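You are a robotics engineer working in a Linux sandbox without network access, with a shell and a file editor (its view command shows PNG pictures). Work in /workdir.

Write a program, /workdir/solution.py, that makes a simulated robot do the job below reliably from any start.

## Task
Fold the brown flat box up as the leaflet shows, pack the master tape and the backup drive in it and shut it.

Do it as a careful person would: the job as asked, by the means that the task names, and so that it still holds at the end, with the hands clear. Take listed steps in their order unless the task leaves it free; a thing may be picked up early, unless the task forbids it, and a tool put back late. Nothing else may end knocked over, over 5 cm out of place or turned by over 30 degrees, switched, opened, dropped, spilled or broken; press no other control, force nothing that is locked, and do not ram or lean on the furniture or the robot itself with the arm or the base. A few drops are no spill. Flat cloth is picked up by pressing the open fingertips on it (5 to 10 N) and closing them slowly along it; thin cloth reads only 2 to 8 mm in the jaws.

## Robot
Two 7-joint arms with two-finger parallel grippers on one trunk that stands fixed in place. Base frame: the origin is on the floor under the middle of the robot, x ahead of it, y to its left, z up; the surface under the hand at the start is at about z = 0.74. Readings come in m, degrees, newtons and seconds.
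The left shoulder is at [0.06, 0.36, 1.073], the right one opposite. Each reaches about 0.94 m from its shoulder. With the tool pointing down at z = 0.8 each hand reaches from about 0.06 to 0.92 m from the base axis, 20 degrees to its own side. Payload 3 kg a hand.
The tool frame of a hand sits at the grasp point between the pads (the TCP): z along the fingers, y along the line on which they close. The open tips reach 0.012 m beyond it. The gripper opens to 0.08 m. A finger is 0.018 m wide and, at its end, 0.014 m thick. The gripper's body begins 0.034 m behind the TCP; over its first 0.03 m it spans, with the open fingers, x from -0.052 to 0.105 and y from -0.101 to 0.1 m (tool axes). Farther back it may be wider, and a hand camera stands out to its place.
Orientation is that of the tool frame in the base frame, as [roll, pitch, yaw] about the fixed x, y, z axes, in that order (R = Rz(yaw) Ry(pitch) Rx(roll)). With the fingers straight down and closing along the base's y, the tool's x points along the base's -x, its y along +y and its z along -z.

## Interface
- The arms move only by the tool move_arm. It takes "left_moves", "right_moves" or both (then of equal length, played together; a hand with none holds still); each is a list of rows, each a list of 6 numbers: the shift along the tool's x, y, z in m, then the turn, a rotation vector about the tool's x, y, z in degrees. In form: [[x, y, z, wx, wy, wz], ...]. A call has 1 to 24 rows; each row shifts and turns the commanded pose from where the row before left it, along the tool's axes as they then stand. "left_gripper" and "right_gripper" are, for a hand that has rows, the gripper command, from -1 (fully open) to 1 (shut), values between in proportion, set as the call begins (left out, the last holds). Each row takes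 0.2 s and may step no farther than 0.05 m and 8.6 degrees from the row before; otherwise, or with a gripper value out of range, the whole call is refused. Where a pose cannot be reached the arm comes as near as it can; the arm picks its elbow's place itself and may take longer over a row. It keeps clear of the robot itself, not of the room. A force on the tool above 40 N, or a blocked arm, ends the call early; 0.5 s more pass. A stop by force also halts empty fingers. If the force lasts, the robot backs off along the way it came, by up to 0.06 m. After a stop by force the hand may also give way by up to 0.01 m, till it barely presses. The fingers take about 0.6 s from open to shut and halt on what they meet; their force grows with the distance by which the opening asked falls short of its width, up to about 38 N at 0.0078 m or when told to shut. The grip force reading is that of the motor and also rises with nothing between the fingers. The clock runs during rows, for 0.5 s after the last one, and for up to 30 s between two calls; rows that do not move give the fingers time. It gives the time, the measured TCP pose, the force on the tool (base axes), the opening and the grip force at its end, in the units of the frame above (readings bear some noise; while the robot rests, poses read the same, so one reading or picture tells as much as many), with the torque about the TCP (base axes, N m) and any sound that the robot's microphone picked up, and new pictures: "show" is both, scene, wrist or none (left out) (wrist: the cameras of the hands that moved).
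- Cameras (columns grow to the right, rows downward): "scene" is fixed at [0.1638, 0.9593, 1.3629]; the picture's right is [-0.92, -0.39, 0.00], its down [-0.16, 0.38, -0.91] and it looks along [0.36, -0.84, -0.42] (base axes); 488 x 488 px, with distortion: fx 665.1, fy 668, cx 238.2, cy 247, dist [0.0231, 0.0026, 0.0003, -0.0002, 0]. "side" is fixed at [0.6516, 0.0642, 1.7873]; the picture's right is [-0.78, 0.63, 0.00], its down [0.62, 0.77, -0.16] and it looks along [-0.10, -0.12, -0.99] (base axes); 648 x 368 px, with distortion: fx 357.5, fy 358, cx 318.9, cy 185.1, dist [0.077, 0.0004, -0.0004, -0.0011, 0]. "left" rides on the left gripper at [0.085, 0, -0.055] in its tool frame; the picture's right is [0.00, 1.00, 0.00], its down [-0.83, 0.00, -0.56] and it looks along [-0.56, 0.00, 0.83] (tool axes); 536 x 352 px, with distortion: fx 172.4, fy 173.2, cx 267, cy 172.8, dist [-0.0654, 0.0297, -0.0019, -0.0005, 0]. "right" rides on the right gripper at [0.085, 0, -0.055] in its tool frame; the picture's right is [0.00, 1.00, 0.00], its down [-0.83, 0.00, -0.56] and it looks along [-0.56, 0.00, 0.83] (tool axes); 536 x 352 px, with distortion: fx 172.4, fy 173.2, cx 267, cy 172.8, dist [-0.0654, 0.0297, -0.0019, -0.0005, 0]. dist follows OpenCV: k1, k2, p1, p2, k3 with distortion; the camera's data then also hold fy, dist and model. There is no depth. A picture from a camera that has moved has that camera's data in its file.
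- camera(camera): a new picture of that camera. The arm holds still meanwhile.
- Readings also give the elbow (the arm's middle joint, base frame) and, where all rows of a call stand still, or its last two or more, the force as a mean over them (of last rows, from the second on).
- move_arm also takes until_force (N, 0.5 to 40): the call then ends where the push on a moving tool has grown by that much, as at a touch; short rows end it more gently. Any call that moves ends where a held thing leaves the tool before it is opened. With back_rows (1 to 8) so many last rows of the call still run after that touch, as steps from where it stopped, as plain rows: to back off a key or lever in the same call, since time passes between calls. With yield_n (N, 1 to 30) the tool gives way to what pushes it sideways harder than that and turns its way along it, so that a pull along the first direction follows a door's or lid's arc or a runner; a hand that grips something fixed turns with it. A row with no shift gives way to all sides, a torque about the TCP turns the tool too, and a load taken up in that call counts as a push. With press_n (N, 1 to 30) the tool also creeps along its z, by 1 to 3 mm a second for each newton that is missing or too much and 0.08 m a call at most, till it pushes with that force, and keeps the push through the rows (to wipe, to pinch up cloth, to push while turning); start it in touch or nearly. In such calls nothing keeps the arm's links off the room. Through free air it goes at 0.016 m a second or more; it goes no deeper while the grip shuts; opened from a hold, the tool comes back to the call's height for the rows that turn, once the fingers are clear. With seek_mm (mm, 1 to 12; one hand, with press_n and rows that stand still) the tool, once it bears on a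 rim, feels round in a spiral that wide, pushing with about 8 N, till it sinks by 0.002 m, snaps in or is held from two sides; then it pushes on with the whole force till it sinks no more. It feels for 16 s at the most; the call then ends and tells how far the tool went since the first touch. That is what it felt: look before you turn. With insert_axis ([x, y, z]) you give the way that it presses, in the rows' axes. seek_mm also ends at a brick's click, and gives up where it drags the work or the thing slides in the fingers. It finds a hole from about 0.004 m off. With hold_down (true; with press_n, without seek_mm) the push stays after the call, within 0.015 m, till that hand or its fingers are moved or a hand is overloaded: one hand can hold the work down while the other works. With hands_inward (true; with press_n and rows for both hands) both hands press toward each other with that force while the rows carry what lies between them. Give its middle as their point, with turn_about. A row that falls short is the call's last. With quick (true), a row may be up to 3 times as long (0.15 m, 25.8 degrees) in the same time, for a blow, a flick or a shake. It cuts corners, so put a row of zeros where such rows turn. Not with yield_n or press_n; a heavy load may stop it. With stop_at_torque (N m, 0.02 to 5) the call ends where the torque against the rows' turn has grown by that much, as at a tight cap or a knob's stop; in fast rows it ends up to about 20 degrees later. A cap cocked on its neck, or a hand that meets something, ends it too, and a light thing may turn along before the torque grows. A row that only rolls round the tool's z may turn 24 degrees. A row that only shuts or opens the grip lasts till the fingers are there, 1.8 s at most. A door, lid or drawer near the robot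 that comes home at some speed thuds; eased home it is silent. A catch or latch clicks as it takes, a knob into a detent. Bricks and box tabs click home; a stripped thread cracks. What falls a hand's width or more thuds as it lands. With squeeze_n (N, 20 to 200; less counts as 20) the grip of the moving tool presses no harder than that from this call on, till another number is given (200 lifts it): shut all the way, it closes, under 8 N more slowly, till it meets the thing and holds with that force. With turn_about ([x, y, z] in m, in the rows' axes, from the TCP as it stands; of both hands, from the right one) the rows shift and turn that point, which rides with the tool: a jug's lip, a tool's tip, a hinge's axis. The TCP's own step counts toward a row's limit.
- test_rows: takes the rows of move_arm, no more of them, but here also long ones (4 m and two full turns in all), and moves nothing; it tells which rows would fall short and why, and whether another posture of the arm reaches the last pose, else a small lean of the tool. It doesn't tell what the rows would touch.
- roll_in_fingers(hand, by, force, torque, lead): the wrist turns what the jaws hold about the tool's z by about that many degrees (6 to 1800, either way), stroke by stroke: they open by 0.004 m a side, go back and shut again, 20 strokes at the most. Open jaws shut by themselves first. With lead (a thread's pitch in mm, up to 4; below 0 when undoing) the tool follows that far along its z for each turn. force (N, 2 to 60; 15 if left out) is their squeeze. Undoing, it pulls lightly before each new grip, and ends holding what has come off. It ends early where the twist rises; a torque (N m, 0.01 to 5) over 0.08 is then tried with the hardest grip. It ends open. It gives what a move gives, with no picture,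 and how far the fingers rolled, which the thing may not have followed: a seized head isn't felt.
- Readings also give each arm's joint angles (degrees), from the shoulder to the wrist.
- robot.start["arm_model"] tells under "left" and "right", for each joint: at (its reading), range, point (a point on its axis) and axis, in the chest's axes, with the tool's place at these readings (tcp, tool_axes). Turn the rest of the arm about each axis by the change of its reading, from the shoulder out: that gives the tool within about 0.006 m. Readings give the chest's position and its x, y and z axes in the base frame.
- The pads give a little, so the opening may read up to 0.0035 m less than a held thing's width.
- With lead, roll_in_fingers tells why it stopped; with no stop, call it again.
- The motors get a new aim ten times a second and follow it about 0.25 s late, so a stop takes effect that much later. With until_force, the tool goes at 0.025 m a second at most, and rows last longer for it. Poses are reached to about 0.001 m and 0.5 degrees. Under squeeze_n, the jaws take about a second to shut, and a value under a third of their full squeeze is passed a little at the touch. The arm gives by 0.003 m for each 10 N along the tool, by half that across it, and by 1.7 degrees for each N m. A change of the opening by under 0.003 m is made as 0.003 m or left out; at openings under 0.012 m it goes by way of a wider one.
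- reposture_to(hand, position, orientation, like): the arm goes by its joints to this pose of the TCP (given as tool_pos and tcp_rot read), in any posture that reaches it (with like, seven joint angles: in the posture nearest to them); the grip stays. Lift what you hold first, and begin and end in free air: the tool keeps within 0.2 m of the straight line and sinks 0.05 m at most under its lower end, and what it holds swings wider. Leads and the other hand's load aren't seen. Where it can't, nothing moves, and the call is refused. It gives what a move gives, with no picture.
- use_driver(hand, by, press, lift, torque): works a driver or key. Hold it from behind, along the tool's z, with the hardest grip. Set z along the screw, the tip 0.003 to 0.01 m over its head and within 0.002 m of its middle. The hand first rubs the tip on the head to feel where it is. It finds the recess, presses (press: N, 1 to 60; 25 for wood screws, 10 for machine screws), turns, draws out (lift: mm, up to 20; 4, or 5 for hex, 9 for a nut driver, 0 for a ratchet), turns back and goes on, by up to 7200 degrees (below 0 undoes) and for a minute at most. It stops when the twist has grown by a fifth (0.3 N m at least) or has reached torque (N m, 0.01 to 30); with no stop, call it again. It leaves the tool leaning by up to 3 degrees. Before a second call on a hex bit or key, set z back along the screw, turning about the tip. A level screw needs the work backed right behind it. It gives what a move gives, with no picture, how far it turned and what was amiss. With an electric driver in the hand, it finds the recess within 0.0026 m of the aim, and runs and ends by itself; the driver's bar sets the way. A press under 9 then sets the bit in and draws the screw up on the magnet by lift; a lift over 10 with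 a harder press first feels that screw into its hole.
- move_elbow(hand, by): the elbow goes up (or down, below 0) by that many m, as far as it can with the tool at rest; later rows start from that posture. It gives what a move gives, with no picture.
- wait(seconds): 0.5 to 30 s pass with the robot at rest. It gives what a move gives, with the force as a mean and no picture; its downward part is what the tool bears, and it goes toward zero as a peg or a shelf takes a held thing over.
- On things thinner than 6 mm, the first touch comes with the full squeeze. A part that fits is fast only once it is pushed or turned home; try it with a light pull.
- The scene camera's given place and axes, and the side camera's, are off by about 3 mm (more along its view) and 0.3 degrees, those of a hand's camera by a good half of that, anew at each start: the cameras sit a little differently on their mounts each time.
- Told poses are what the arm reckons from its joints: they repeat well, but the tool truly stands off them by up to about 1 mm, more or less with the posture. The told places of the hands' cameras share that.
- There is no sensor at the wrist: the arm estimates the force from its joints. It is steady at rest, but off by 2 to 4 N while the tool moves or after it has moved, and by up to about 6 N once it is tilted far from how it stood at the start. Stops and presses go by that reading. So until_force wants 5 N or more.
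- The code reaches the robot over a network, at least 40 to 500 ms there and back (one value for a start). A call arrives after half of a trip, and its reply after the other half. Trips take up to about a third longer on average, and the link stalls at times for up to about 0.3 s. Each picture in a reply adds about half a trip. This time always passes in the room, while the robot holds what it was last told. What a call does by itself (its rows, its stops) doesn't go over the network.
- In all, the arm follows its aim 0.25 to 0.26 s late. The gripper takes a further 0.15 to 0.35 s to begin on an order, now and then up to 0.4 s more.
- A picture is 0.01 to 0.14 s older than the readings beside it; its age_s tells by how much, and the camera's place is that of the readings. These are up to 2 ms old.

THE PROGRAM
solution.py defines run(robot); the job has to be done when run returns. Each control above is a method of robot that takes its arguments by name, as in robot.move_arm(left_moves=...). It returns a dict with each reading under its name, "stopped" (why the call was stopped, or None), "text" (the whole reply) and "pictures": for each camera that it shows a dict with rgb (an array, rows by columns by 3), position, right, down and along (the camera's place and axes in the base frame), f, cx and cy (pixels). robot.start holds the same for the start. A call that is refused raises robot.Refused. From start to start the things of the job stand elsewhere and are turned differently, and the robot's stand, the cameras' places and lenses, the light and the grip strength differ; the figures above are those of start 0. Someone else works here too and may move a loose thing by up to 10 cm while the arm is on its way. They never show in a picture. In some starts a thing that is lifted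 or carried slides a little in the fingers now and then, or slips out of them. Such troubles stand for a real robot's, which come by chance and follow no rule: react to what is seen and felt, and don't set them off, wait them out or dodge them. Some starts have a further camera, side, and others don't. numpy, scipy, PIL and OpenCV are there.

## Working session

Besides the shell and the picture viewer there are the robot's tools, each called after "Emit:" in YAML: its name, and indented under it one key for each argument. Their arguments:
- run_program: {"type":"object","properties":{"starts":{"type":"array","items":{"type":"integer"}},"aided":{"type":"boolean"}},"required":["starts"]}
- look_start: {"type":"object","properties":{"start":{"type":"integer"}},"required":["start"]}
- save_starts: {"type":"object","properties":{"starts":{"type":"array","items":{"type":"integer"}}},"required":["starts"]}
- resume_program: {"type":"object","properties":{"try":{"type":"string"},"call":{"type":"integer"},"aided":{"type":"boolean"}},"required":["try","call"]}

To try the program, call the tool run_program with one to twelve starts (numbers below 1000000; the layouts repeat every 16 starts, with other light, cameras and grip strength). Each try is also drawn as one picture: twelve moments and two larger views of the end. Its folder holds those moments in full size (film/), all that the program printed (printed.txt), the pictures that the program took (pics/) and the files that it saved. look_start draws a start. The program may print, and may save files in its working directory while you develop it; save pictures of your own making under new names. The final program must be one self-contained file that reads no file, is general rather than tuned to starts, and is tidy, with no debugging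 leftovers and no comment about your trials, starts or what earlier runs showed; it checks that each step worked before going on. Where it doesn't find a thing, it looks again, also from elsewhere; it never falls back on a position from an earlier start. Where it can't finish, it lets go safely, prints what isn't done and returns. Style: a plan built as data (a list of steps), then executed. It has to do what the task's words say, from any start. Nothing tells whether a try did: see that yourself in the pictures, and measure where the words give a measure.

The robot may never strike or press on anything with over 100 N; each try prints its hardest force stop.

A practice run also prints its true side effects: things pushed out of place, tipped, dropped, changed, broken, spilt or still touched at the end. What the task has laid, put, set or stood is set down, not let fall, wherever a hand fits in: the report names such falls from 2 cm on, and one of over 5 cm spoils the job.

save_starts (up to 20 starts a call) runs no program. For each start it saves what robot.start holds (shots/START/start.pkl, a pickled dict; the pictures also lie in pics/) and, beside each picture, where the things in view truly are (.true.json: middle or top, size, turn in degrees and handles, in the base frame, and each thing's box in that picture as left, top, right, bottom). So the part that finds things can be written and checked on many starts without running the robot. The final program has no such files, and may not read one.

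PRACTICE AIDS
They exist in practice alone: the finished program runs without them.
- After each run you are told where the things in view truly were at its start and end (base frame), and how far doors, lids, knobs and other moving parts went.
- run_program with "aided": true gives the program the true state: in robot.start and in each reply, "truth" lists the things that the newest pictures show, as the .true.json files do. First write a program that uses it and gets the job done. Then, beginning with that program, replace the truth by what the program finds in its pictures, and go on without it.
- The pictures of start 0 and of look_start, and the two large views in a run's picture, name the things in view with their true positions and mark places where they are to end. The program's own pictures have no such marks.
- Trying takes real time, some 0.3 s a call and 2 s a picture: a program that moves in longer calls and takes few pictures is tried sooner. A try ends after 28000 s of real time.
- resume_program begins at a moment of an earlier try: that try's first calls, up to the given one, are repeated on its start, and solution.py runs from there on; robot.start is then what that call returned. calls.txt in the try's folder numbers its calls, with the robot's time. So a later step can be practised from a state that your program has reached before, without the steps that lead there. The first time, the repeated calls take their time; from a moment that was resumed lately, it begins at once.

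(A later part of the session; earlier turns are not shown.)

```bash
cd /workdir/src; cat 3_room.py 4_arm.py
```

```text
# ---------------------------------------------------------------------------------------- the room

LEFT, RIGHT = 'left', 'right'
OTHER = {LEFT: RIGHT, RIGHT: LEFT}
SIDE = {LEFT: -1, RIGHT: 1}         # the box's x on the side of each hand
FACING = {LEFT: 70, RIGHT: 290}     # the middle of the facings that each wrist can turn to
HAND_BALLS = [(0, -78, -62, 30), (0, 78, -62, 30), (92, 0, -67, 20), (-38, 0, -65, 20),
              (0, 0, -150, 55), (0, 0, -210, 75)]  # the hand without its fingers: x, y, z and radius
LOW = 28            # things up to this height are low
HOVER = 130         # a hand travels this high over the box,
ALOFT = 330         # and this high over everything


def distances(taken):
    """The distance of each cell from the taken ones, negative inside them."""
    outside, inside = (cv2.distanceTransform(m.astype(np.uint8), cv2.DIST_L2, 5) for m in (~taken, taken))
    return np.clip(outside - inside, -200, 200) * CELL


def footprint(hulls, margin=0):
    cells = np.zeros(GRID.shape[:2], np.uint8)
    for hull in hulls:
        fill_hull(cells, (hull[:, 1::-1] - CORNER[::-1]) / CELL)
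    return distances(cells > 0) <= margin


class Needs:
    """The room that some work takes, in the frame of the thing that is worked on.

    `stances` are pairs of a hand and a pose, `outline` is the thing's own extent and `feet` are the
    points that need the table under them. `yaws` are the least and most that the thing may be turned, and
    `together` says that the two hands are there at the same time.
    """

    def __init__(self, stances=(), outline=(), feet=(), yaws=(-360, 360), together=False, shut=False):
        self.stances, self.feet, self.yaws, self.together = list(stances), np.reshape(feet, (-1, 2)), yaws, together
        hand = np.r_[[(0, side * (7 if shut else 47), 4, 11) for side in (-1, 1)], HAND_BALLS]
        balls = [np.c_[pose.p + hand[:, :3] @ pose.axes.T, hand[:, 3]] for _, pose in stances]
        self.balls = np.concatenate(balls + [np.array([(x, y, 0, 5) for x, y in outline]).reshape(-1, 4)])


def outline(thing, angles):
    """Points round the thing as it is seen from above, in its own frame."""
    points = np.concatenate(thing.hulls({**angles, 'x': 0, 'y': 0, 'yaw': 0, 'z': 0}))
    ring = cv2.convexHull(points[:, :2].astype(np.float32))[:, 0]
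    return np.concatenate([np.linspace(a, b, 1 + int(np.linalg.norm(b - a) / 30), endpoint=False)
                           for a, b in zip(ring, np.roll(ring, -1, 0))])


class Room:
    """The table's edge and what stands on the table, carved out of several views."""

    def __init__(self, views, box, goods, shoulders):
        self.shoulders = shoulders
        free = np.zeros((2, *GRID.shape[:2]), bool)
        for view in views:
            clear = cv2.erode(np.uint8(view.bare), np.ones((3, 3)))
            blank = np.zeros_like(clear)
            for hull in box.hulls(box.state):
                fill_hull(blank, view.pixels(hull))
            for level, (height, image) in enumerate(((0, clear), (45, clear | cv2.dilate(blank, np.ones((5, 5)))))):
                free[level] |= view.sample(np.float32(image * ~view.blank), grid_at(height)) > 0.5
        table = GRID[cv2.erode(free[0].astype(np.uint8), np.ones((9, 9))) > 0]
        self.edge, self.wall = np.percentile(table, 0.3, axis=0) - 4 * CELL
        free[0] |= footprint(box.hulls(box.state), 8) | footprint([t.hulls(t.state)[0] for t in goods], 12)
        free[0] |= (GRID[..., 0] < self.edge + 12) & (GRID[..., 0] > 190) & (GRID[..., 1] > self.wall)
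        self.fixed_low, self.fixed_tall = (cv2.morphologyEx(np.uint8(taken), cv2.MORPH_OPEN, np.ones((2, 2))) > 0
                                           for taken in (~free[0], ~free[0] & ~free[1]))
        self.mind()

    def mind(self, low=False, tall=False):
        """From now on, keep clear of these cells too."""
        self.low, self.tall = distances(self.fixed_low | low | tall), distances(self.fixed_tall | tall)

    @staticmethod
    def read(cells, points):
        index = np.clip(np.round((points[..., :2] - CORNER) / CELL), 0, np.subtract(cells.shape, 1)).astype(int)
        return cells[index[..., 0], index[..., 1]]

    def margins(self, needs, places):
        """For each place (x, y, yaw), what is to spare: from low things, tall things, the edge, in reach."""
        c, s = cos(places[:, 2:]), sin(places[:, 2:])

        def spread(points):
            x, y = np.reshape(points, (-1, np.shape(points)[-1])).T[:2]
            return np.stack([places[:, :1] + c * x - s * y, places[:, 1:2] + s * x + c * y], -1)

        def turn(direction):
            return np.c_[spread(direction)[:, 0] - places[:, :2], np.full(len(places), direction[2])]

        balls, bottom, radius = spread(needs.balls), needs.balls[:, 2] - needs.balls[:, 3], needs.balls[:, 3]
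        tall = [self.read(self.tall, balls) - radius - 12]
        reach, arms = [10 + 4 * (np.ptp(needs.yaws) / 2 - abs(wrap(places[:, 2] - np.mean(needs.yaws))))], []
        for hand, pose in needs.stances:
            back, shoulder = turn(-pose.axes[:, 2]), self.shoulders[hand]
            flange = turn(pose.p) + places * (1, 1, 0) + 207 * back
            line = flange - shoulder
            span = np.linalg.norm(line - 88 * unit(line - back * (line * back).sum(1)[:, None]), axis=1)
            facing = FACING[hand] + wrap(places[:, 2] + tool_angles(pose.axes, 0)[0] - FACING[hand])
            roll = facing - 180 - np.degrees(np.arctan2(line[:, 1], line[:, 0])) - 50 * SIDE[hand]
            reach += [700 - span, span - 240, 2 * (152 - abs(roll))]
            elbow = -0.6 * line + 170 * SIDE[hand] * unit(np.cross(line, UP)) + 150 * UP
            wrist = flange + 88 * unit(elbow - back * (elbow * back).sum(1)[:, None])
            tall.append(self.read(self.tall, wrist) - 50)
            arms.append((hand, flange, wrist, unit(flange + elbow - wrist)))
        for (hand, _, wrist, forearm), (other, flange, _, _) in itertools.permutations(arms, 2):
            if hand != other and needs.together:
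                reach += [np.linalg.norm((wrist + forearm * d - flange)[:, :2], axis=1) - 175 for d in (0, 70, 140)]
        kinds = ((self.read(self.low, balls) - radius - 8)[:, bottom < LOW], np.column_stack(tall),
                 spread(needs.feet)[..., 0] - self.edge - 12, np.column_stack(reach))
        return np.stack([kind.min(1, initial=99) for kind in kinds], 1)

    def places(self, yaws):
        return np.array(list(itertools.product(np.arange(self.edge - 30, 850, 10), range(-400, 560, 10), yaws)))

    def route(self, needs, start, goal, pivot=(0, 0, 0), care=(1, 1, 1, 1), turnable=None):
        """The three legs of a way: straight to where there is room to turn, round `pivot`, straight to the goal.

        `care` weighs the four margins. `turnable` gives a further margin for the places of the turn.
        """
        turning = turned(start, pivot, np.linspace(0, goal[2] - start[2], 13))
        direct = (goal - turning[-1])[:2]
        spots = [(0, 0), direct, *(direct / 2 + list(itertools.product(range(-160, 161, 32), repeat=2)))]
        turning = turning + np.array([(x, y, 0) for x, y in spots])[:, None]
        legs = np.linspace(start, turning[:, 0], 8, axis=1), turning, np.linspace(turning[:, -1], goal, 8, axis=1)
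        ways = np.concatenate(legs, 1)
        risks = (np.maximum(12 - self.margins(needs, ways.reshape(-1, 3)), 0) ** 2 @ care).reshape(len(ways), -1)
        if turnable:
            risks[:, 8:21] += 10 * np.maximum(12 - turnable(turning.reshape(-1, 3)), 0).reshape(len(ways), -1) ** 2
        costs = (np.linalg.norm(np.diff(ways, axis=1) * (1, 1, 3), axis=2) * (1 + risks[:, 1:] / 30)).sum(1)
        costs[0] = 0.8 * costs[0] - 30
        return [leg[costs.argmin()] for leg in legs]


def turned(place, pivot, angles):
    """The places that a thing passes as it turns by these angles round one of its points."""
    yaws = place[2] + angles
    return np.c_[place[:2] + ((rotation(UP * place[2]) - rotation(np.outer(yaws, UP))) @ pivot)[:, :2], yaws]


def without_halts(legs):
    way = np.concatenate(legs)
    return way[np.linalg.norm(np.diff(way, axis=0, append=np.inf), axis=1) > 0.01]


# ---------------------------------------------------------------------------------------- the arms

TABLE_HEIGHT = 740


class Arm:
    """The joints of one arm, for choosing a posture that keeps it off the other arm and off the room's wall."""

    def __init__(self, start, name):
        model, chest = start['arm_model'][name], vec(*start['chest axes']).T
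        origin = vec(*start['chest position']) - UP * TABLE_HEIGHT / 1000
        self.side, self.at = -SIDE[name], vec(*model['at'])
        self.least, self.most = vec(*model['range']).T + [[8], [-8]]
        self.points = (vec(*model['point']) @ chest.T + origin) * 1000
        self.axes = unit(vec(*model['axis']) @ chest.T)
        self.tool = Pose((chest @ model['tcp'] + origin) * 1000, chest @ vec(*model['tool_axes']).T)

    def forward(self, joints):
        """The tool's pose, and a point on the axis of each joint."""
        axes, shift, points = np.eye(3), np.zeros(3), []
        for turn, point in zip(rotation(self.axes * (joints - self.at)[:, None]), self.points):
            points.append(axes @ point + shift)
            axes, shift = axes @ turn, shift + axes @ (point - turn @ point)
        return Pose(axes @ self.tool.p + shift, axes @ self.tool.axes), points

    def swing(self, joints):
        """How far the elbow is swung outward from its highest place, and its distance from the robot's middle."""
        shoulder, _, _, elbow, wrist, _, _ = self.forward(joints)[1]
        line, upper = unit(wrist - shoulder), elbow - shoulder
        level = unit(np.cross(UP, line))
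        return math.degrees(math.atan2(self.side * upper @ level, upper @ np.cross(line, level))), self.side * elbow[1]

    def posture(self, pose, wide=False):
        """The joints for this pose; if `wide`, with the elbow swung outward to leave room for the other arm."""
        upper = np.interp(self.side * pose.p[1], (0, 300), (55, 15))

        def misses(joints):
            tool, (angle, width) = self.forward(joints)[0], self.swing(joints)
            turn = Rotation.from_matrix(tool.axes.T @ pose.axes).as_rotvec(degrees=True)
            return np.r_[tool.p - pose.p, 3 * turn, (max(angle - 48, (width - 480) / 4) if wide else joints[2] - upper) / 10]

        roll = self.side * (tool_angles(pose.axes, 180 - 110 * self.side)[0] - 180) + 70
        least = np.where(wide & np.isin(range(7), (1, 5)), 10, self.least)
        guess = np.clip(vec(-10, 35, upper, 115, -40, 55, roll), least + 1, self.most - 1)
        return least_squares(misses, guess, bounds=(least, self.most), max_nfev=60).x


class Link:
    """The line to the robot, with its last reply and the clicks heard so far."""

    def __init__(self, robot):
        self.robot, self.last, self.clicks = robot, robot.start, 0

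    def call(self, control, **arguments):
        try:
            reply = getattr(self.robot, control)(**arguments)
        except self.robot.Refused as refusal:
            raise Trouble(f'{control} was refused: {refusal}') from refusal
        self.last = {**self.last, **reply}
        self.clicks += sum(line.count('click') for line in reply['text'].splitlines() if 'heard' in line)
        return reply


class Hand:
    """One hand, moved by poses in the robot's frame. `aim` is the pose that it was last sent to."""

    def __init__(self, link, name):
        self.link, self.name = link, name
        self.arm, self.lens = Arm(link.last, name), Lens()
        self.offset = UP * TABLE_HEIGHT  # what the arm's own reckoning adds to a place
        self.aim = self.pose
        self.astray = False  # whether a row fell short, so that the arm's own aim is not known

    def reading(self, key):
        return self.link.last[f'{self.name}_{key}']

    @property
    def pose(self):
        return Pose(vec(*self.reading('tool_pos')) * 1000 - self.offset,
                    Rotation.from_euler('xyz', self.reading('tcp_rot'), degrees=True).as_matrix())

    @property
    def opening(self):
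        return self.reading('grip_width') * 1000

    def view(self):
        picture = self.link.call('camera', camera=self.name)['pictures'][self.name]
        picture = {**picture, 'position': vec(*picture['position']) * 1000 - self.offset}
        return View(picture, self.lens, self.pose, self.opening)

    def correct(self, error):
        """Take account of the hand's places having been reckoned too great by this much."""
        self.offset = self.offset + error
        self.aim = Pose(self.aim.p - error, self.aim.axes)

    def send(self, rows, jaws=None, **options):
        """One call of move_arm; says whether it was stopped. Only a stop that was asked for is no trouble."""
        options[f'{self.name}_moves'] = rows
        if jaws is not None:
            options[f'{self.name}_gripper'] = float(np.clip(1 - jaws / 40, -1, 1))
        if 'press_n' in options:
            options['insert_axis'] = (-self.aim.axes[2]).tolist()
        reply = self.link.call('move_arm', **options)
        stopped, self.astray = reply['stopped'], self.astray or 'out of reach' in reply['text']
        if stopped or 'press_n' in options:
            self.aim = self.pose
        if stopped and 'until_force' not in options:
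            raise (Slipped if 'left the tool' in stopped else Trouble)(f'the {self.name} hand {stopped}')
        return bool(stopped)

    def rows(self, poses, step=40, turn=7.5):
        """Rows of at most `step` and `turn` that lead through the poses."""
        rows, at = [], self.aim
        for pose in poses:
            a, b = (np.r_[q.p, tool_angles(q.axes, FACING[self.name])] for q in (at, pose))
            count = max(np.linalg.norm((b - a)[:3]) / step, np.linalg.norm((b - a)[3:]) / turn)
            for value in np.linspace(a, b, max(1, math.ceil(count - 1e-6)) + 1)[1:]:
                to = Pose(value[:3], tool_axes(value[3], value[4:]))
                rows.append(np.r_[at.axes.T @ (to.p - at.p) / 1000,
                                  Rotation.from_matrix(at.axes.T @ to.axes).as_rotvec(degrees=True)].tolist())
                at = to
        return rows

    def go(self, *poses, step=40, turn=7.5, **options):
        """Pass through the poses; says whether the hand stopped at a touch."""
        rows = self.rows(poses, step, turn)
        for first in range(0, len(rows), 24):
            if self.send(rows[first:first + 24], **options):
                return True
        self.aim = self.pose if 'press_n' in options else poses[-1]
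        if np.linalg.norm(self.pose.p - poses[-1].p) > 18:
            self.aim = self.pose
            raise Trouble(f'the {self.name} hand fell short')
        return False

    def move(self, *poses, **options):
        """Go through free air, and make up for what the hand is off at the end."""
        if self.astray:
            self.aim, self.astray = self.pose, False
        self.go(*poses, **options)
        twist = Rotation.from_matrix(self.pose.axes.T @ self.aim.axes).magnitude()
        if np.linalg.norm(self.pose.p - self.aim.p) > 1.5 or math.degrees(twist) > 1:
            self.aim = self.pose
            self.go(poses[-1])

    def shift(self, by, **options):
        return self.go(Pose(self.aim.p + by, self.aim.axes), **options)

    def fly(self, pose, wide=False):
        """Go to the pose by the joints, so that the arm arrives in a known posture."""
        joints = self.arm.posture(pose, wide and pose.p[2] < 200)
        if np.linalg.norm(self.arm.forward(joints)[0].p - pose.p) > 20:
            raise Trouble(f'the {self.name} hand cannot reach its place')
        try:
            stopped = self.link.call(
                'reposture_to', hand=self.name, position=((pose.p + self.offset) / 1000).tolist(),
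                orientation=Rotation.from_matrix(pose.axes).as_euler('xyz', degrees=True).tolist(),
                like=joints.tolist())['stopped']
        except Trouble:
            return self.move(pose, step=20)
        self.aim = self.pose if stopped else pose
        if stopped:
            raise Trouble(f'the {self.name} hand {stopped}')

    def stay(self, rows, jaws=None, **options):
        self.send([[0] * 6] * rows, jaws, **options)

    def open(self, width):
        """Bring the empty jaws to this width."""
        for _ in range(4):
            if abs(self.opening - width) < 3:
                return
            self.stay(2, width, squeeze_n=200)
        if abs(self.opening - width) >= 3:
            raise Trouble(f'the {self.name} jaws are held up')

    def grasp(self, squeeze):
        """Shut the jaws until they stand still, and give their opening."""
        self.stay(3, 0, squeeze_n=squeeze)
        for _ in range(4):
            before = self.opening
            self.stay(1)
            if before - self.opening < 0.5:
                break
        return self.opening

    def touch(self, depth=16):
        """Sink until the hand meets something."""
        if not self.shift(-UP * depth, step=3, until_force=6):
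            raise Trouble(f'the {self.name} hand met nothing')

    def bear(self, force):
        """Lean on what is under the hand with this force."""
        for _ in range(6):
            missing = force - self.reading('force')[2]
            if abs(missing) < 2:
                return
            self.shift(-UP * np.clip(missing / 3.3, -6, 6), step=2)
```

```bash
cd /workdir/src; cat 5_job.py 7_plan.py
```

```text
# ----------------------------------------------------------------------------------- the workplace

SURE = 0.5  # the share of its edges that a view has to bear out for a thing to count as found
SURVEY = [{LEFT: stance((350, 230, 370), 180), RIGHT: stance((350, -230, 370), 180)},
          {LEFT: stance((620, 240, 340), 90), RIGHT: stance((620, -200, 340), 270)},
          {LEFT: stance((520, 330, 340), 140), RIGHT: stance((450, -380, 340), 230)},
          {LEFT: stance((700, 150, 340), 30), RIGHT: stance((700, -150, 340), 330)}]
HOME = {LEFT: stance((380, 420, ALOFT), 90), RIGHT: stance((380, -420, ALOFT), 270)}
LID_VIEW = stance((-150, 60, 260), 180)  # in the box's frame
PIVOT = (0, 57, 0)  # the middle of the blank
WORK_PLACES = np.array(list(itertools.product(range(340, 701, 12), range(-200, 161, 12), range(-125, -34, 5))))


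class Job:
    """The two hands, the things and what is known of them."""

    def __init__(self, robot):
        self.link = Link(robot)
        self.hands = {name: Hand(self.link, name) for name in (LEFT, RIGHT)}
        self.box = new_box()
        self.goods = {name: new_goods(name) for name in GOODS}  # those that are not yet packed
        self.room, self.lane, self.carrier = None, False, None

    def lid_slope(self):
        return self.box.state['back wall'] + self.box.state['lid']

    def lid_hulls(self):
        """The back wall and the lid, if they stand high."""
        hulls = list(itertools.compress(self.box.hulls(self.box.state), self.box.hanging_on(['back wall'])))
        return hulls if max(hull[:, 2].max() for hull in hulls) > 70 else []

    def in_box(self, thing):
        x, y, _ = self.box.frame.local(Pose(thing.frame.origin, np.eye(3))).p
        return self.box.state['left side'] > 45 and abs(x) < 80 and abs(y) < 70

    # Getting about

    def rise(self, hand, height=HOVER):
        if hand.aim.p[2] < height - 2:
            hand.move(raised(hand.aim, height))

    def travel(self, hand, pose, wide=False):
        """Take the hand to a pose in free air, high enough to clear what lies on the way."""
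        if np.linalg.norm(hand.aim.p - pose.p) < 25 and np.trace(hand.aim.axes.T @ pose.axes) > 2.98:
            return hand.move(pose) if np.linalg.norm(hand.aim.p - pose.p) > 3 else None
        tight = not self.room or self.lid_hulls()
        tight = tight or self.room.read(self.room.tall, np.linspace(hand.aim.p, pose.p, 12)).min() < 170
        height = ALOFT if tight else HOVER
        self.rise(hand)
        if hand.aim.p[2] < height - 20:
            self.climb(hand, raised(hand.aim, height))
        hand.fly(raised(pose, max(pose.p[2], height)), wide)
        if hand.aim.p[2] > pose.p[2] + 1:
            self.climb(hand, pose, wide)

    def climb(self, hand, pose, wide=False):
        """Go up or down: straight beside the raised lid, elsewhere by the joints."""
        x, y, _ = self.box.frame.local(pose).p
        if not self.room or self.lid_hulls() and y > 30 and abs(x) < 250:
            hand.move(pose)
        else:
            hand.fly(pose, wide)

    def go_home(self, name):
        self.travel(self.hands[name], HOME[name])

    def stage(self, poses):
        """Bring these hands to these poses in the box's frame, and a hand that has none out of the way."""
        poses = {name: self.box.frame(pose) for name, pose in poses.items()}
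        for name in sorted(self.hands, key=lambda name: -self.hands[name].aim.p[0]):
            hand, rival = self.hands[name], OTHER[name]
            way = np.linspace(self.hands[rival].aim.p, poses.get(rival, HOME[rival]).p, 12)[:, None, :2]
            arm = hand.aim.p + np.outer((0, 100, 200), unit(hand.arm.points[0] - hand.aim.p))
            crossing = (np.linalg.norm(way - arm[:, :2], axis=2) < (185, 130, 130)).any()
            if name not in poses or crossing and np.linalg.norm(way[-1] - way[0]) > 25:
                self.go_home(name)
        for name in sorted(poses, key=lambda name: poses[name].p[0]):
            self.travel(self.hands[name], poses[name], wide=True)
        return [self.hands[name] for name in poses]

    def let_go(self):
        """Put down what is carried, open the jaws and draw both hands back."""
        for hand in self.hands.values():
            hand.aim = hand.pose
            with suppress(Trouble):
                if self.carrier is hand:
                    hand.touch(hand.aim.p[2])
            with suppress(Trouble):
                if hand.aim.p[2] < HOVER - 10:
                    hand.shift(UP * 4, step=2, jaws=hand.opening + 12, squeeze_n=200)
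                    hand.shift(-hand.aim.axes[:, 2] * 50, step=10)
        self.carrier = None
        for name, hand in sorted(self.hands.items(), key=lambda item: -item[1].aim.p[0]):
            try:
                self.go_home(name)
            except Trouble:
                with suppress(Trouble):
                    hand.shift(vec(0, -120 * SIDE[name], 0), step=20)
                    self.go_home(name)

    # Looking

    def believe(self, thing, views, creases=None, radius=120, turn=24):
        """Take over what the views show of a thing, if they show it well."""
        inside = thing is not self.box and self.in_box(thing)
        thing.state['z'] = 3 * inside
        state, share = recognise(thing, views, creases, radius, turn, CARD if inside else TABLE)
        if share > SURE:
            thing.state = state
        return share > SURE

    def survey(self, things, creases=None, rounds=1):
        """Look at the table from high up, from more and more places, until these things are found."""
        views = []
        for count, poses in enumerate(SURVEY, 1):
            for name, pose in poses.items():
                self.travel(self.hands[name], pose)
            views += [hand.view() for hand in self.hands.values()]
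            if count >= rounds and all(self.believe(t, views, creases, 900, 180) for t in things):
                return views
            if count > rounds:
                views = views[2:]
        raise Trouble('not found: ' + ', '.join(thing.name for thing in things))

    def look(self, hand, creases=None):
        """Find the box, and the angles of these creases, from where the hand is, or else from high up."""
        if not self.believe(self.box, [hand.view()], creases):
            self.survey([self.box], creases)
            return False
        return True

    def inspect(self, name, creases=None, viewpoint=(10, 35)):
        """Look down on the whole box, to see how these creases have come out."""
        view = stance((viewpoint[0] * SIDE[name], viewpoint[1], 170), 90 - 90 * SIDE[name])
        if self.lid_hulls() or 'lid' in (creases or {}):
            name, view = LEFT, LID_VIEW
        hand, = self.stage({name: view})
        hand.open(0)
        self.look(hand, creases=creases)

    def approach(self, poses, creases=None):
        """Stage the hands, and look until the box is seen to be where they expect it."""
        angles = {name: self.box.state[name] for name in self.box.names[1:]}
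        for _ in range(4):
            before, hands = self.box.place, self.stage(poses)
            seen = self.look(hands[0], creases)
            self.box.state.update(angles)
            if seen and np.linalg.norm((self.box.place - before) * (1, 1, 3)) < 25:
                return (self.box.frame, *hands)
        raise Trouble('the box does not stay where it is')

    # Finding room

    def itinerary(self, needs):
        """A place for the box at each of the coming steps: room to work, near the middle, and few moves."""
        places, move = np.r_[[self.box.place], WORK_PLACES], 25
        awkward = ((places[:, 1] + 20) / 80) ** 2 + (wrap(places[:, 2] + 90) / 28) ** 2
        ahead = [np.zeros(len(places))]
        for need in needs[::-1]:
            risk = (np.maximum(10 - self.room.margins(need, places), 0) ** 2).sum(1) / 10
            ahead.insert(0, risk + awkward + np.minimum(ahead[0], ahead[0].min() + move))
        here, stops, flat = 0, [], not self.walls()
        for cost in ahead[:-1]:
            turn = abs(wrap(places[:, 2] - places[here, 2]))
            cost = cost + np.linalg.norm(places[:, :2] - places[here, :2], axis=1) / 30 + move * (flat & (turn > 4))
            here, flat = (cost + move * (np.arange(len(places)) != here)).argmin(), False
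            stops.append(places[here])
        return stops

    def make_room(self, needs):
        """Slide the box to where there is room for the work ahead."""
        loose = [thing for thing in self.goods.values() if not self.in_box(thing)]
        self.room.mind(low=footprint([thing.hulls(thing.state)[0] for thing in loose], 15))
        for _ in range(14):
            goal = self.itinerary(needs)[0]
            if np.array_equal(goal, self.box.place) or self.lid_slope() > 110:
                return
            self.slide(goal)
        raise Trouble('the box does not get to a place with room')

    def route(self, goal):
        """The box's way to the goal. To turn the flat blank takes room for two hands beside it."""
        turn, shape = wrap(goal[2] - self.box.place[2]), outline(self.box, self.box.state)
        goal, sense = vec(*goal[:2], self.box.place[2] + turn), np.sign(turn)
        needs = Needs([(name, wall_grip(self.box, name)) for name in self.walls()[:1]], shape, [(0, 10), (0, 90)])
        if self.walls():
            return self.room.route(needs, self.box.place, goal, PIVOT)
        return self.room.route(needs, self.box.place, goal, PIVOT,
                               turnable=lambda places: np.max([spare for spare, _ in self.couples(places, sense)], 0))

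    def couples(self, places, sense):
        """Both ways for the hands to turn the blank at these places: the room to spare, and where they push."""
        points = [places * (1, 1, 0) + rotation(np.outer(places[:, 2], UP)) @ post for _, post in couple(sense)]
        for names in ((LEFT, RIGHT), (RIGHT, LEFT)):
            paths = dict(zip(names, points))
            spare = [self.room.margins(Needs([(name, Pose(UP * 13, HOME[name].axes))], shut=True), path * (1, 1, 0))
                     for name, path in paths.items()]
            yield np.c_[(*spare, paths[LEFT][:, 1] - paths[RIGHT][:, 1] + 60)].min(1), paths

    def walls(self):
        return [name for name in self.hands if self.box.state[f'{name} side'] > 45]

    def slide(self, goal):
        """Take the box to the goal by a side wall. The flat blank is taken over one leg of its way."""
        there, turning, onward = legs = self.route(goal)
        if self.walls():
            hand = self.drag(without_halts(legs), [(name, wall_grip(self.box, name)) for name in self.walls()])
        elif np.linalg.norm(there[-1] - there[0]) < 10 and abs(turning[-1, 2] - turning[0, 2]) > 4:
            hand = self.turn_blank(turning)
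        else:
            way = there if np.linalg.norm(there[-1] - there[0]) >= 10 else onward * (1, 1, 0) + UP * there[0, 2]
            grips = [(name, stance((0, 40, 3), facing)) for facing in (-90, 90) for name in self.hands]
            hand = self.drag(way, grips)
        self.rise(hand)
        self.inspect(hand.name)

    def drag(self, way, grips):
        """Move the box with a wall in the jaws, or with the fingertips pressed on its base."""
        def ease(grip):
            return np.minimum(self.room.margins(Needs([grip]), way).min(0), (15, 15, 15, 99)) @ (3, 3, 3, 1)

        name, grip = max(grips, key=ease)
        frame, hand = self.approach({name: raised(grip, HOVER)})
        if np.linalg.norm(self.box.place[:2] - way[0, :2]) > 20:
            return hand
        if self.walls():
            clamp(hand, frame(grip))
            hand.go(*[Frame(*place)(grip) for place in way], step=15, turn=4)
            hand.open(44)
            self.box.state.update(zip(('x', 'y', 'yaw'), way[-1]))
        else:
            land(hand, frame(grip), 80, 10)
            with suppress(Trouble):  # if the blank catches, the rest of the way is left for the next go
                hand.go(raised(Frame(*way[-1])(grip), hand.aim.p[2]), step=8, press_n=10)
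            self.box.state.update(zip('xy', frame.origin + hand.pose.p - frame(grip).p))
        return hand

    def turn_blank(self, turning):
        """Two fingers push on opposite edges of the flat blank, as far round as the arms can follow."""
        before, start, turn = self.box.place, self.box.frame, turning[-1, 2] - turning[0, 2]
        sense = np.sign(turn)
        places = turned(before, PIVOT, sense * np.arange(0, abs(turn) + 8, 6)[:24])
        options = [(np.append(spare > -8, False).argmin(), paths) for spare, paths in self.couples(places, sense)]
        count, paths = max(options, key=lambda option: option[0])
        if count < 3:
            raise Trouble('the blank cannot be reached from two sides')
        poses = {name: [stance(point, 180 + 90 * SIDE[name]) for point in path[:count]] for name, path in paths.items()}
        hands = self.approach({name: start.local(raised(way[0], HOVER)) for name, way in poses.items()})[1:]
        if np.linalg.norm(self.box.place - before) > 8:
            return hands[0]
        for hand, (spot, _) in zip(hands, couple(sense)):
            feel(hand, stance(start.origin + start.axes @ spot, 180 + 90 * SIDE[hand.name]), 0)
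            hand.move(raised(hand.aim, 25), raised(poses[hand.name][0], 25), poses[hand.name][0])
        try:
            rows = {hand.name: hand.rows(poses[hand.name][1:]) for hand in hands}
            self.hands[LEFT].send(rows[LEFT], right_moves=rows[RIGHT])
        finally:
            for hand in hands:
                hand.aim = hand.pose
        self.box.state.update(zip(('x', 'y', 'yaw'), places[count - 1] - UP * 4 * sense))
        self.rise(hands[1])
        return hands[0]


def couple(sense):
    """For each of two fingers that turn the blank this way: a spot on the card and its place beside it."""
    return [((-108 * sense, -60, 3), (-152 * sense, -75, 0.8)), ((95 * sense, 190, 3), (139 * sense, 190, 0.8))]


def wall_grip(box, name):
    """A grip on a side wall that keeps the hand clear of the front wall or else of the lid."""
    return side_grip(SIDE[name], -38, 30, 25) if box.state['front wall'] > 80 else side_grip(SIDE[name], 42)


def side_grip(side, y, lean=22, height=17):
    """The jaws astride a side wall, the wrist leaning towards the nearer end of the box."""
    return stance((86.5 * side, y, height), 90 * np.sign(y), (0, lean * np.sign(y)))


def clamp(hand, pose):
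    hand.open(44)
    hand.move(raised(pose, max(hand.aim.p[2], pose.p[2])), pose)
    if not 0.8 < hand.grasp(200) < 7:
        raise Trouble(f'the {hand.name} hand has no wall in its jaws')


def land(hand, pose, opening, force):
    """Put the fingertips down at a pose and lean on them."""
    hand.open(opening)
    hand.move(raised(pose, hand.aim.p[2]), raised(pose, pose.p[2] + 8))
    hand.touch()
    hand.bear(force)


def feel(hand, pose, opening):
    """Touch the blank, to learn at what height the hand's arm reckons the table to be."""
    land(hand, pose, opening, 12)
    hand.correct(UP * (hand.pose.p[2] - pose.p[2] + 0.3))


# ---------------------------------------------------------------------------------------- the plan

Step = namedtuple('Step', 'title action tries', defaults=(8,))


class MarkLane(Action):
    """Mark the part of the table that the folding will take, and the blank's way there."""

    def __init__(self, plan):
        self.plan = plan

    def run(self, job):
        job.room.mind()
        stops = job.itinerary(needs_of(self.plan, job.box))
        blanks = [np.concatenate(job.box.hulls({**job.box.state, 'x': x, 'y': y, 'yaw': yaw}))
                  for x, y, yaw in without_halts(job.route(stops[0]))]
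        corners = np.c_[both_sides((195, -230), (195, 350)), np.zeros(4)]
        areas = [corners @ frame.axes.T + frame.origin for frame in itertools.starmap(Frame, stops)]
        job.lane = footprint(blanks, 50) | footprint(map(np.concatenate, zip(areas, areas[1:])))
        self.finished = True


def make_plan():
    plan = [Step('look over the table', Survey())]
    plan += [Step('choose where to fold', MarkLane(plan))]
    plan += [Step(f'move the {name} out of the way', Clear(name)) for name in GOODS]
    plan += [Step(f'feel the table with the {hand} hand', FeelTable(hand)) for hand in (RIGHT, LEFT)]
    plan += [Step('calibrate the cameras', Calibrate())]
    plan += [Step(f'fold up the {hand} side', FoldSide(hand)) for hand in SIDE]
    plan += [Step(f'turn in the {hand} {end} ear', TurnEar(hand, end)) for hand in (RIGHT, LEFT) for end in ('front', 'back')]
    plan += [Step('crease the inner wall', BendInnerWall()),
             Step('raise the front wall', RaiseFront()),
             Step('lock the inner wall in its slots', LockFront()),
             Step('fold up the flap', Crease(LEFT, 'flap', -42, (48, 72), holding(8, 165, -90, 18), 118))]
    plan += [Step(f'fold up the {hand} wing', FoldWing(hand)) for hand in SIDE]
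    plan += [Step('raise the back wall', RaiseLid()),
             Step('pack the master tape', Pack('master tape', -26, -44)),
             Step('pack the backup drive', Pack('backup drive', 31, 31)),
             Step('shut the lid', Shut())]
    return plan


def needs_of(steps, box):
    """The room that each of these steps takes, with the box as the steps before it leave it."""
    angles, needs = dict(box.state), []
    for step in (step for step in steps if step.action.stances):
        needs.append(Needs(step.action.stances, outline(box, angles), step.action.feet, step.action.yaws, step.action.together))
        angles.update({name: min(least + 8, most) for name, (least, most) in step.action.goal.items()})
    return needs


def execute(job, plan):
    """Do the steps in their order, each until it is seen to have worked; gives those that are left."""
    tries, index = Counter(), 0
    while index < len(plan):
        step = plan[index]
        if step.action.done(job):
            index += 1
            continue
        if tries[index] == step.tries:
            break
        tries[index] += 1
        print(step.title)
        try:
            if step.action.stances:
                job.make_room(needs_of(plan[index:], job.box))
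            step.action.run(job)
            step.action.check(job)
        except Trouble as trouble:
            print(f'  {trouble}')
            job.let_go()
            with suppress(Trouble):
                if job.room:
                    job.survey([job.box], step.action.doubts)
                    step.action.check(job)
    return plan[index:]


def run(robot):
    job, left = Job(robot), make_plan()
    try:
        left = execute(job, left)
    finally:
        job.let_go()
        print('not done: ' + '; '.join(step.title for step in left) if left else 'the box is packed and shut')
```

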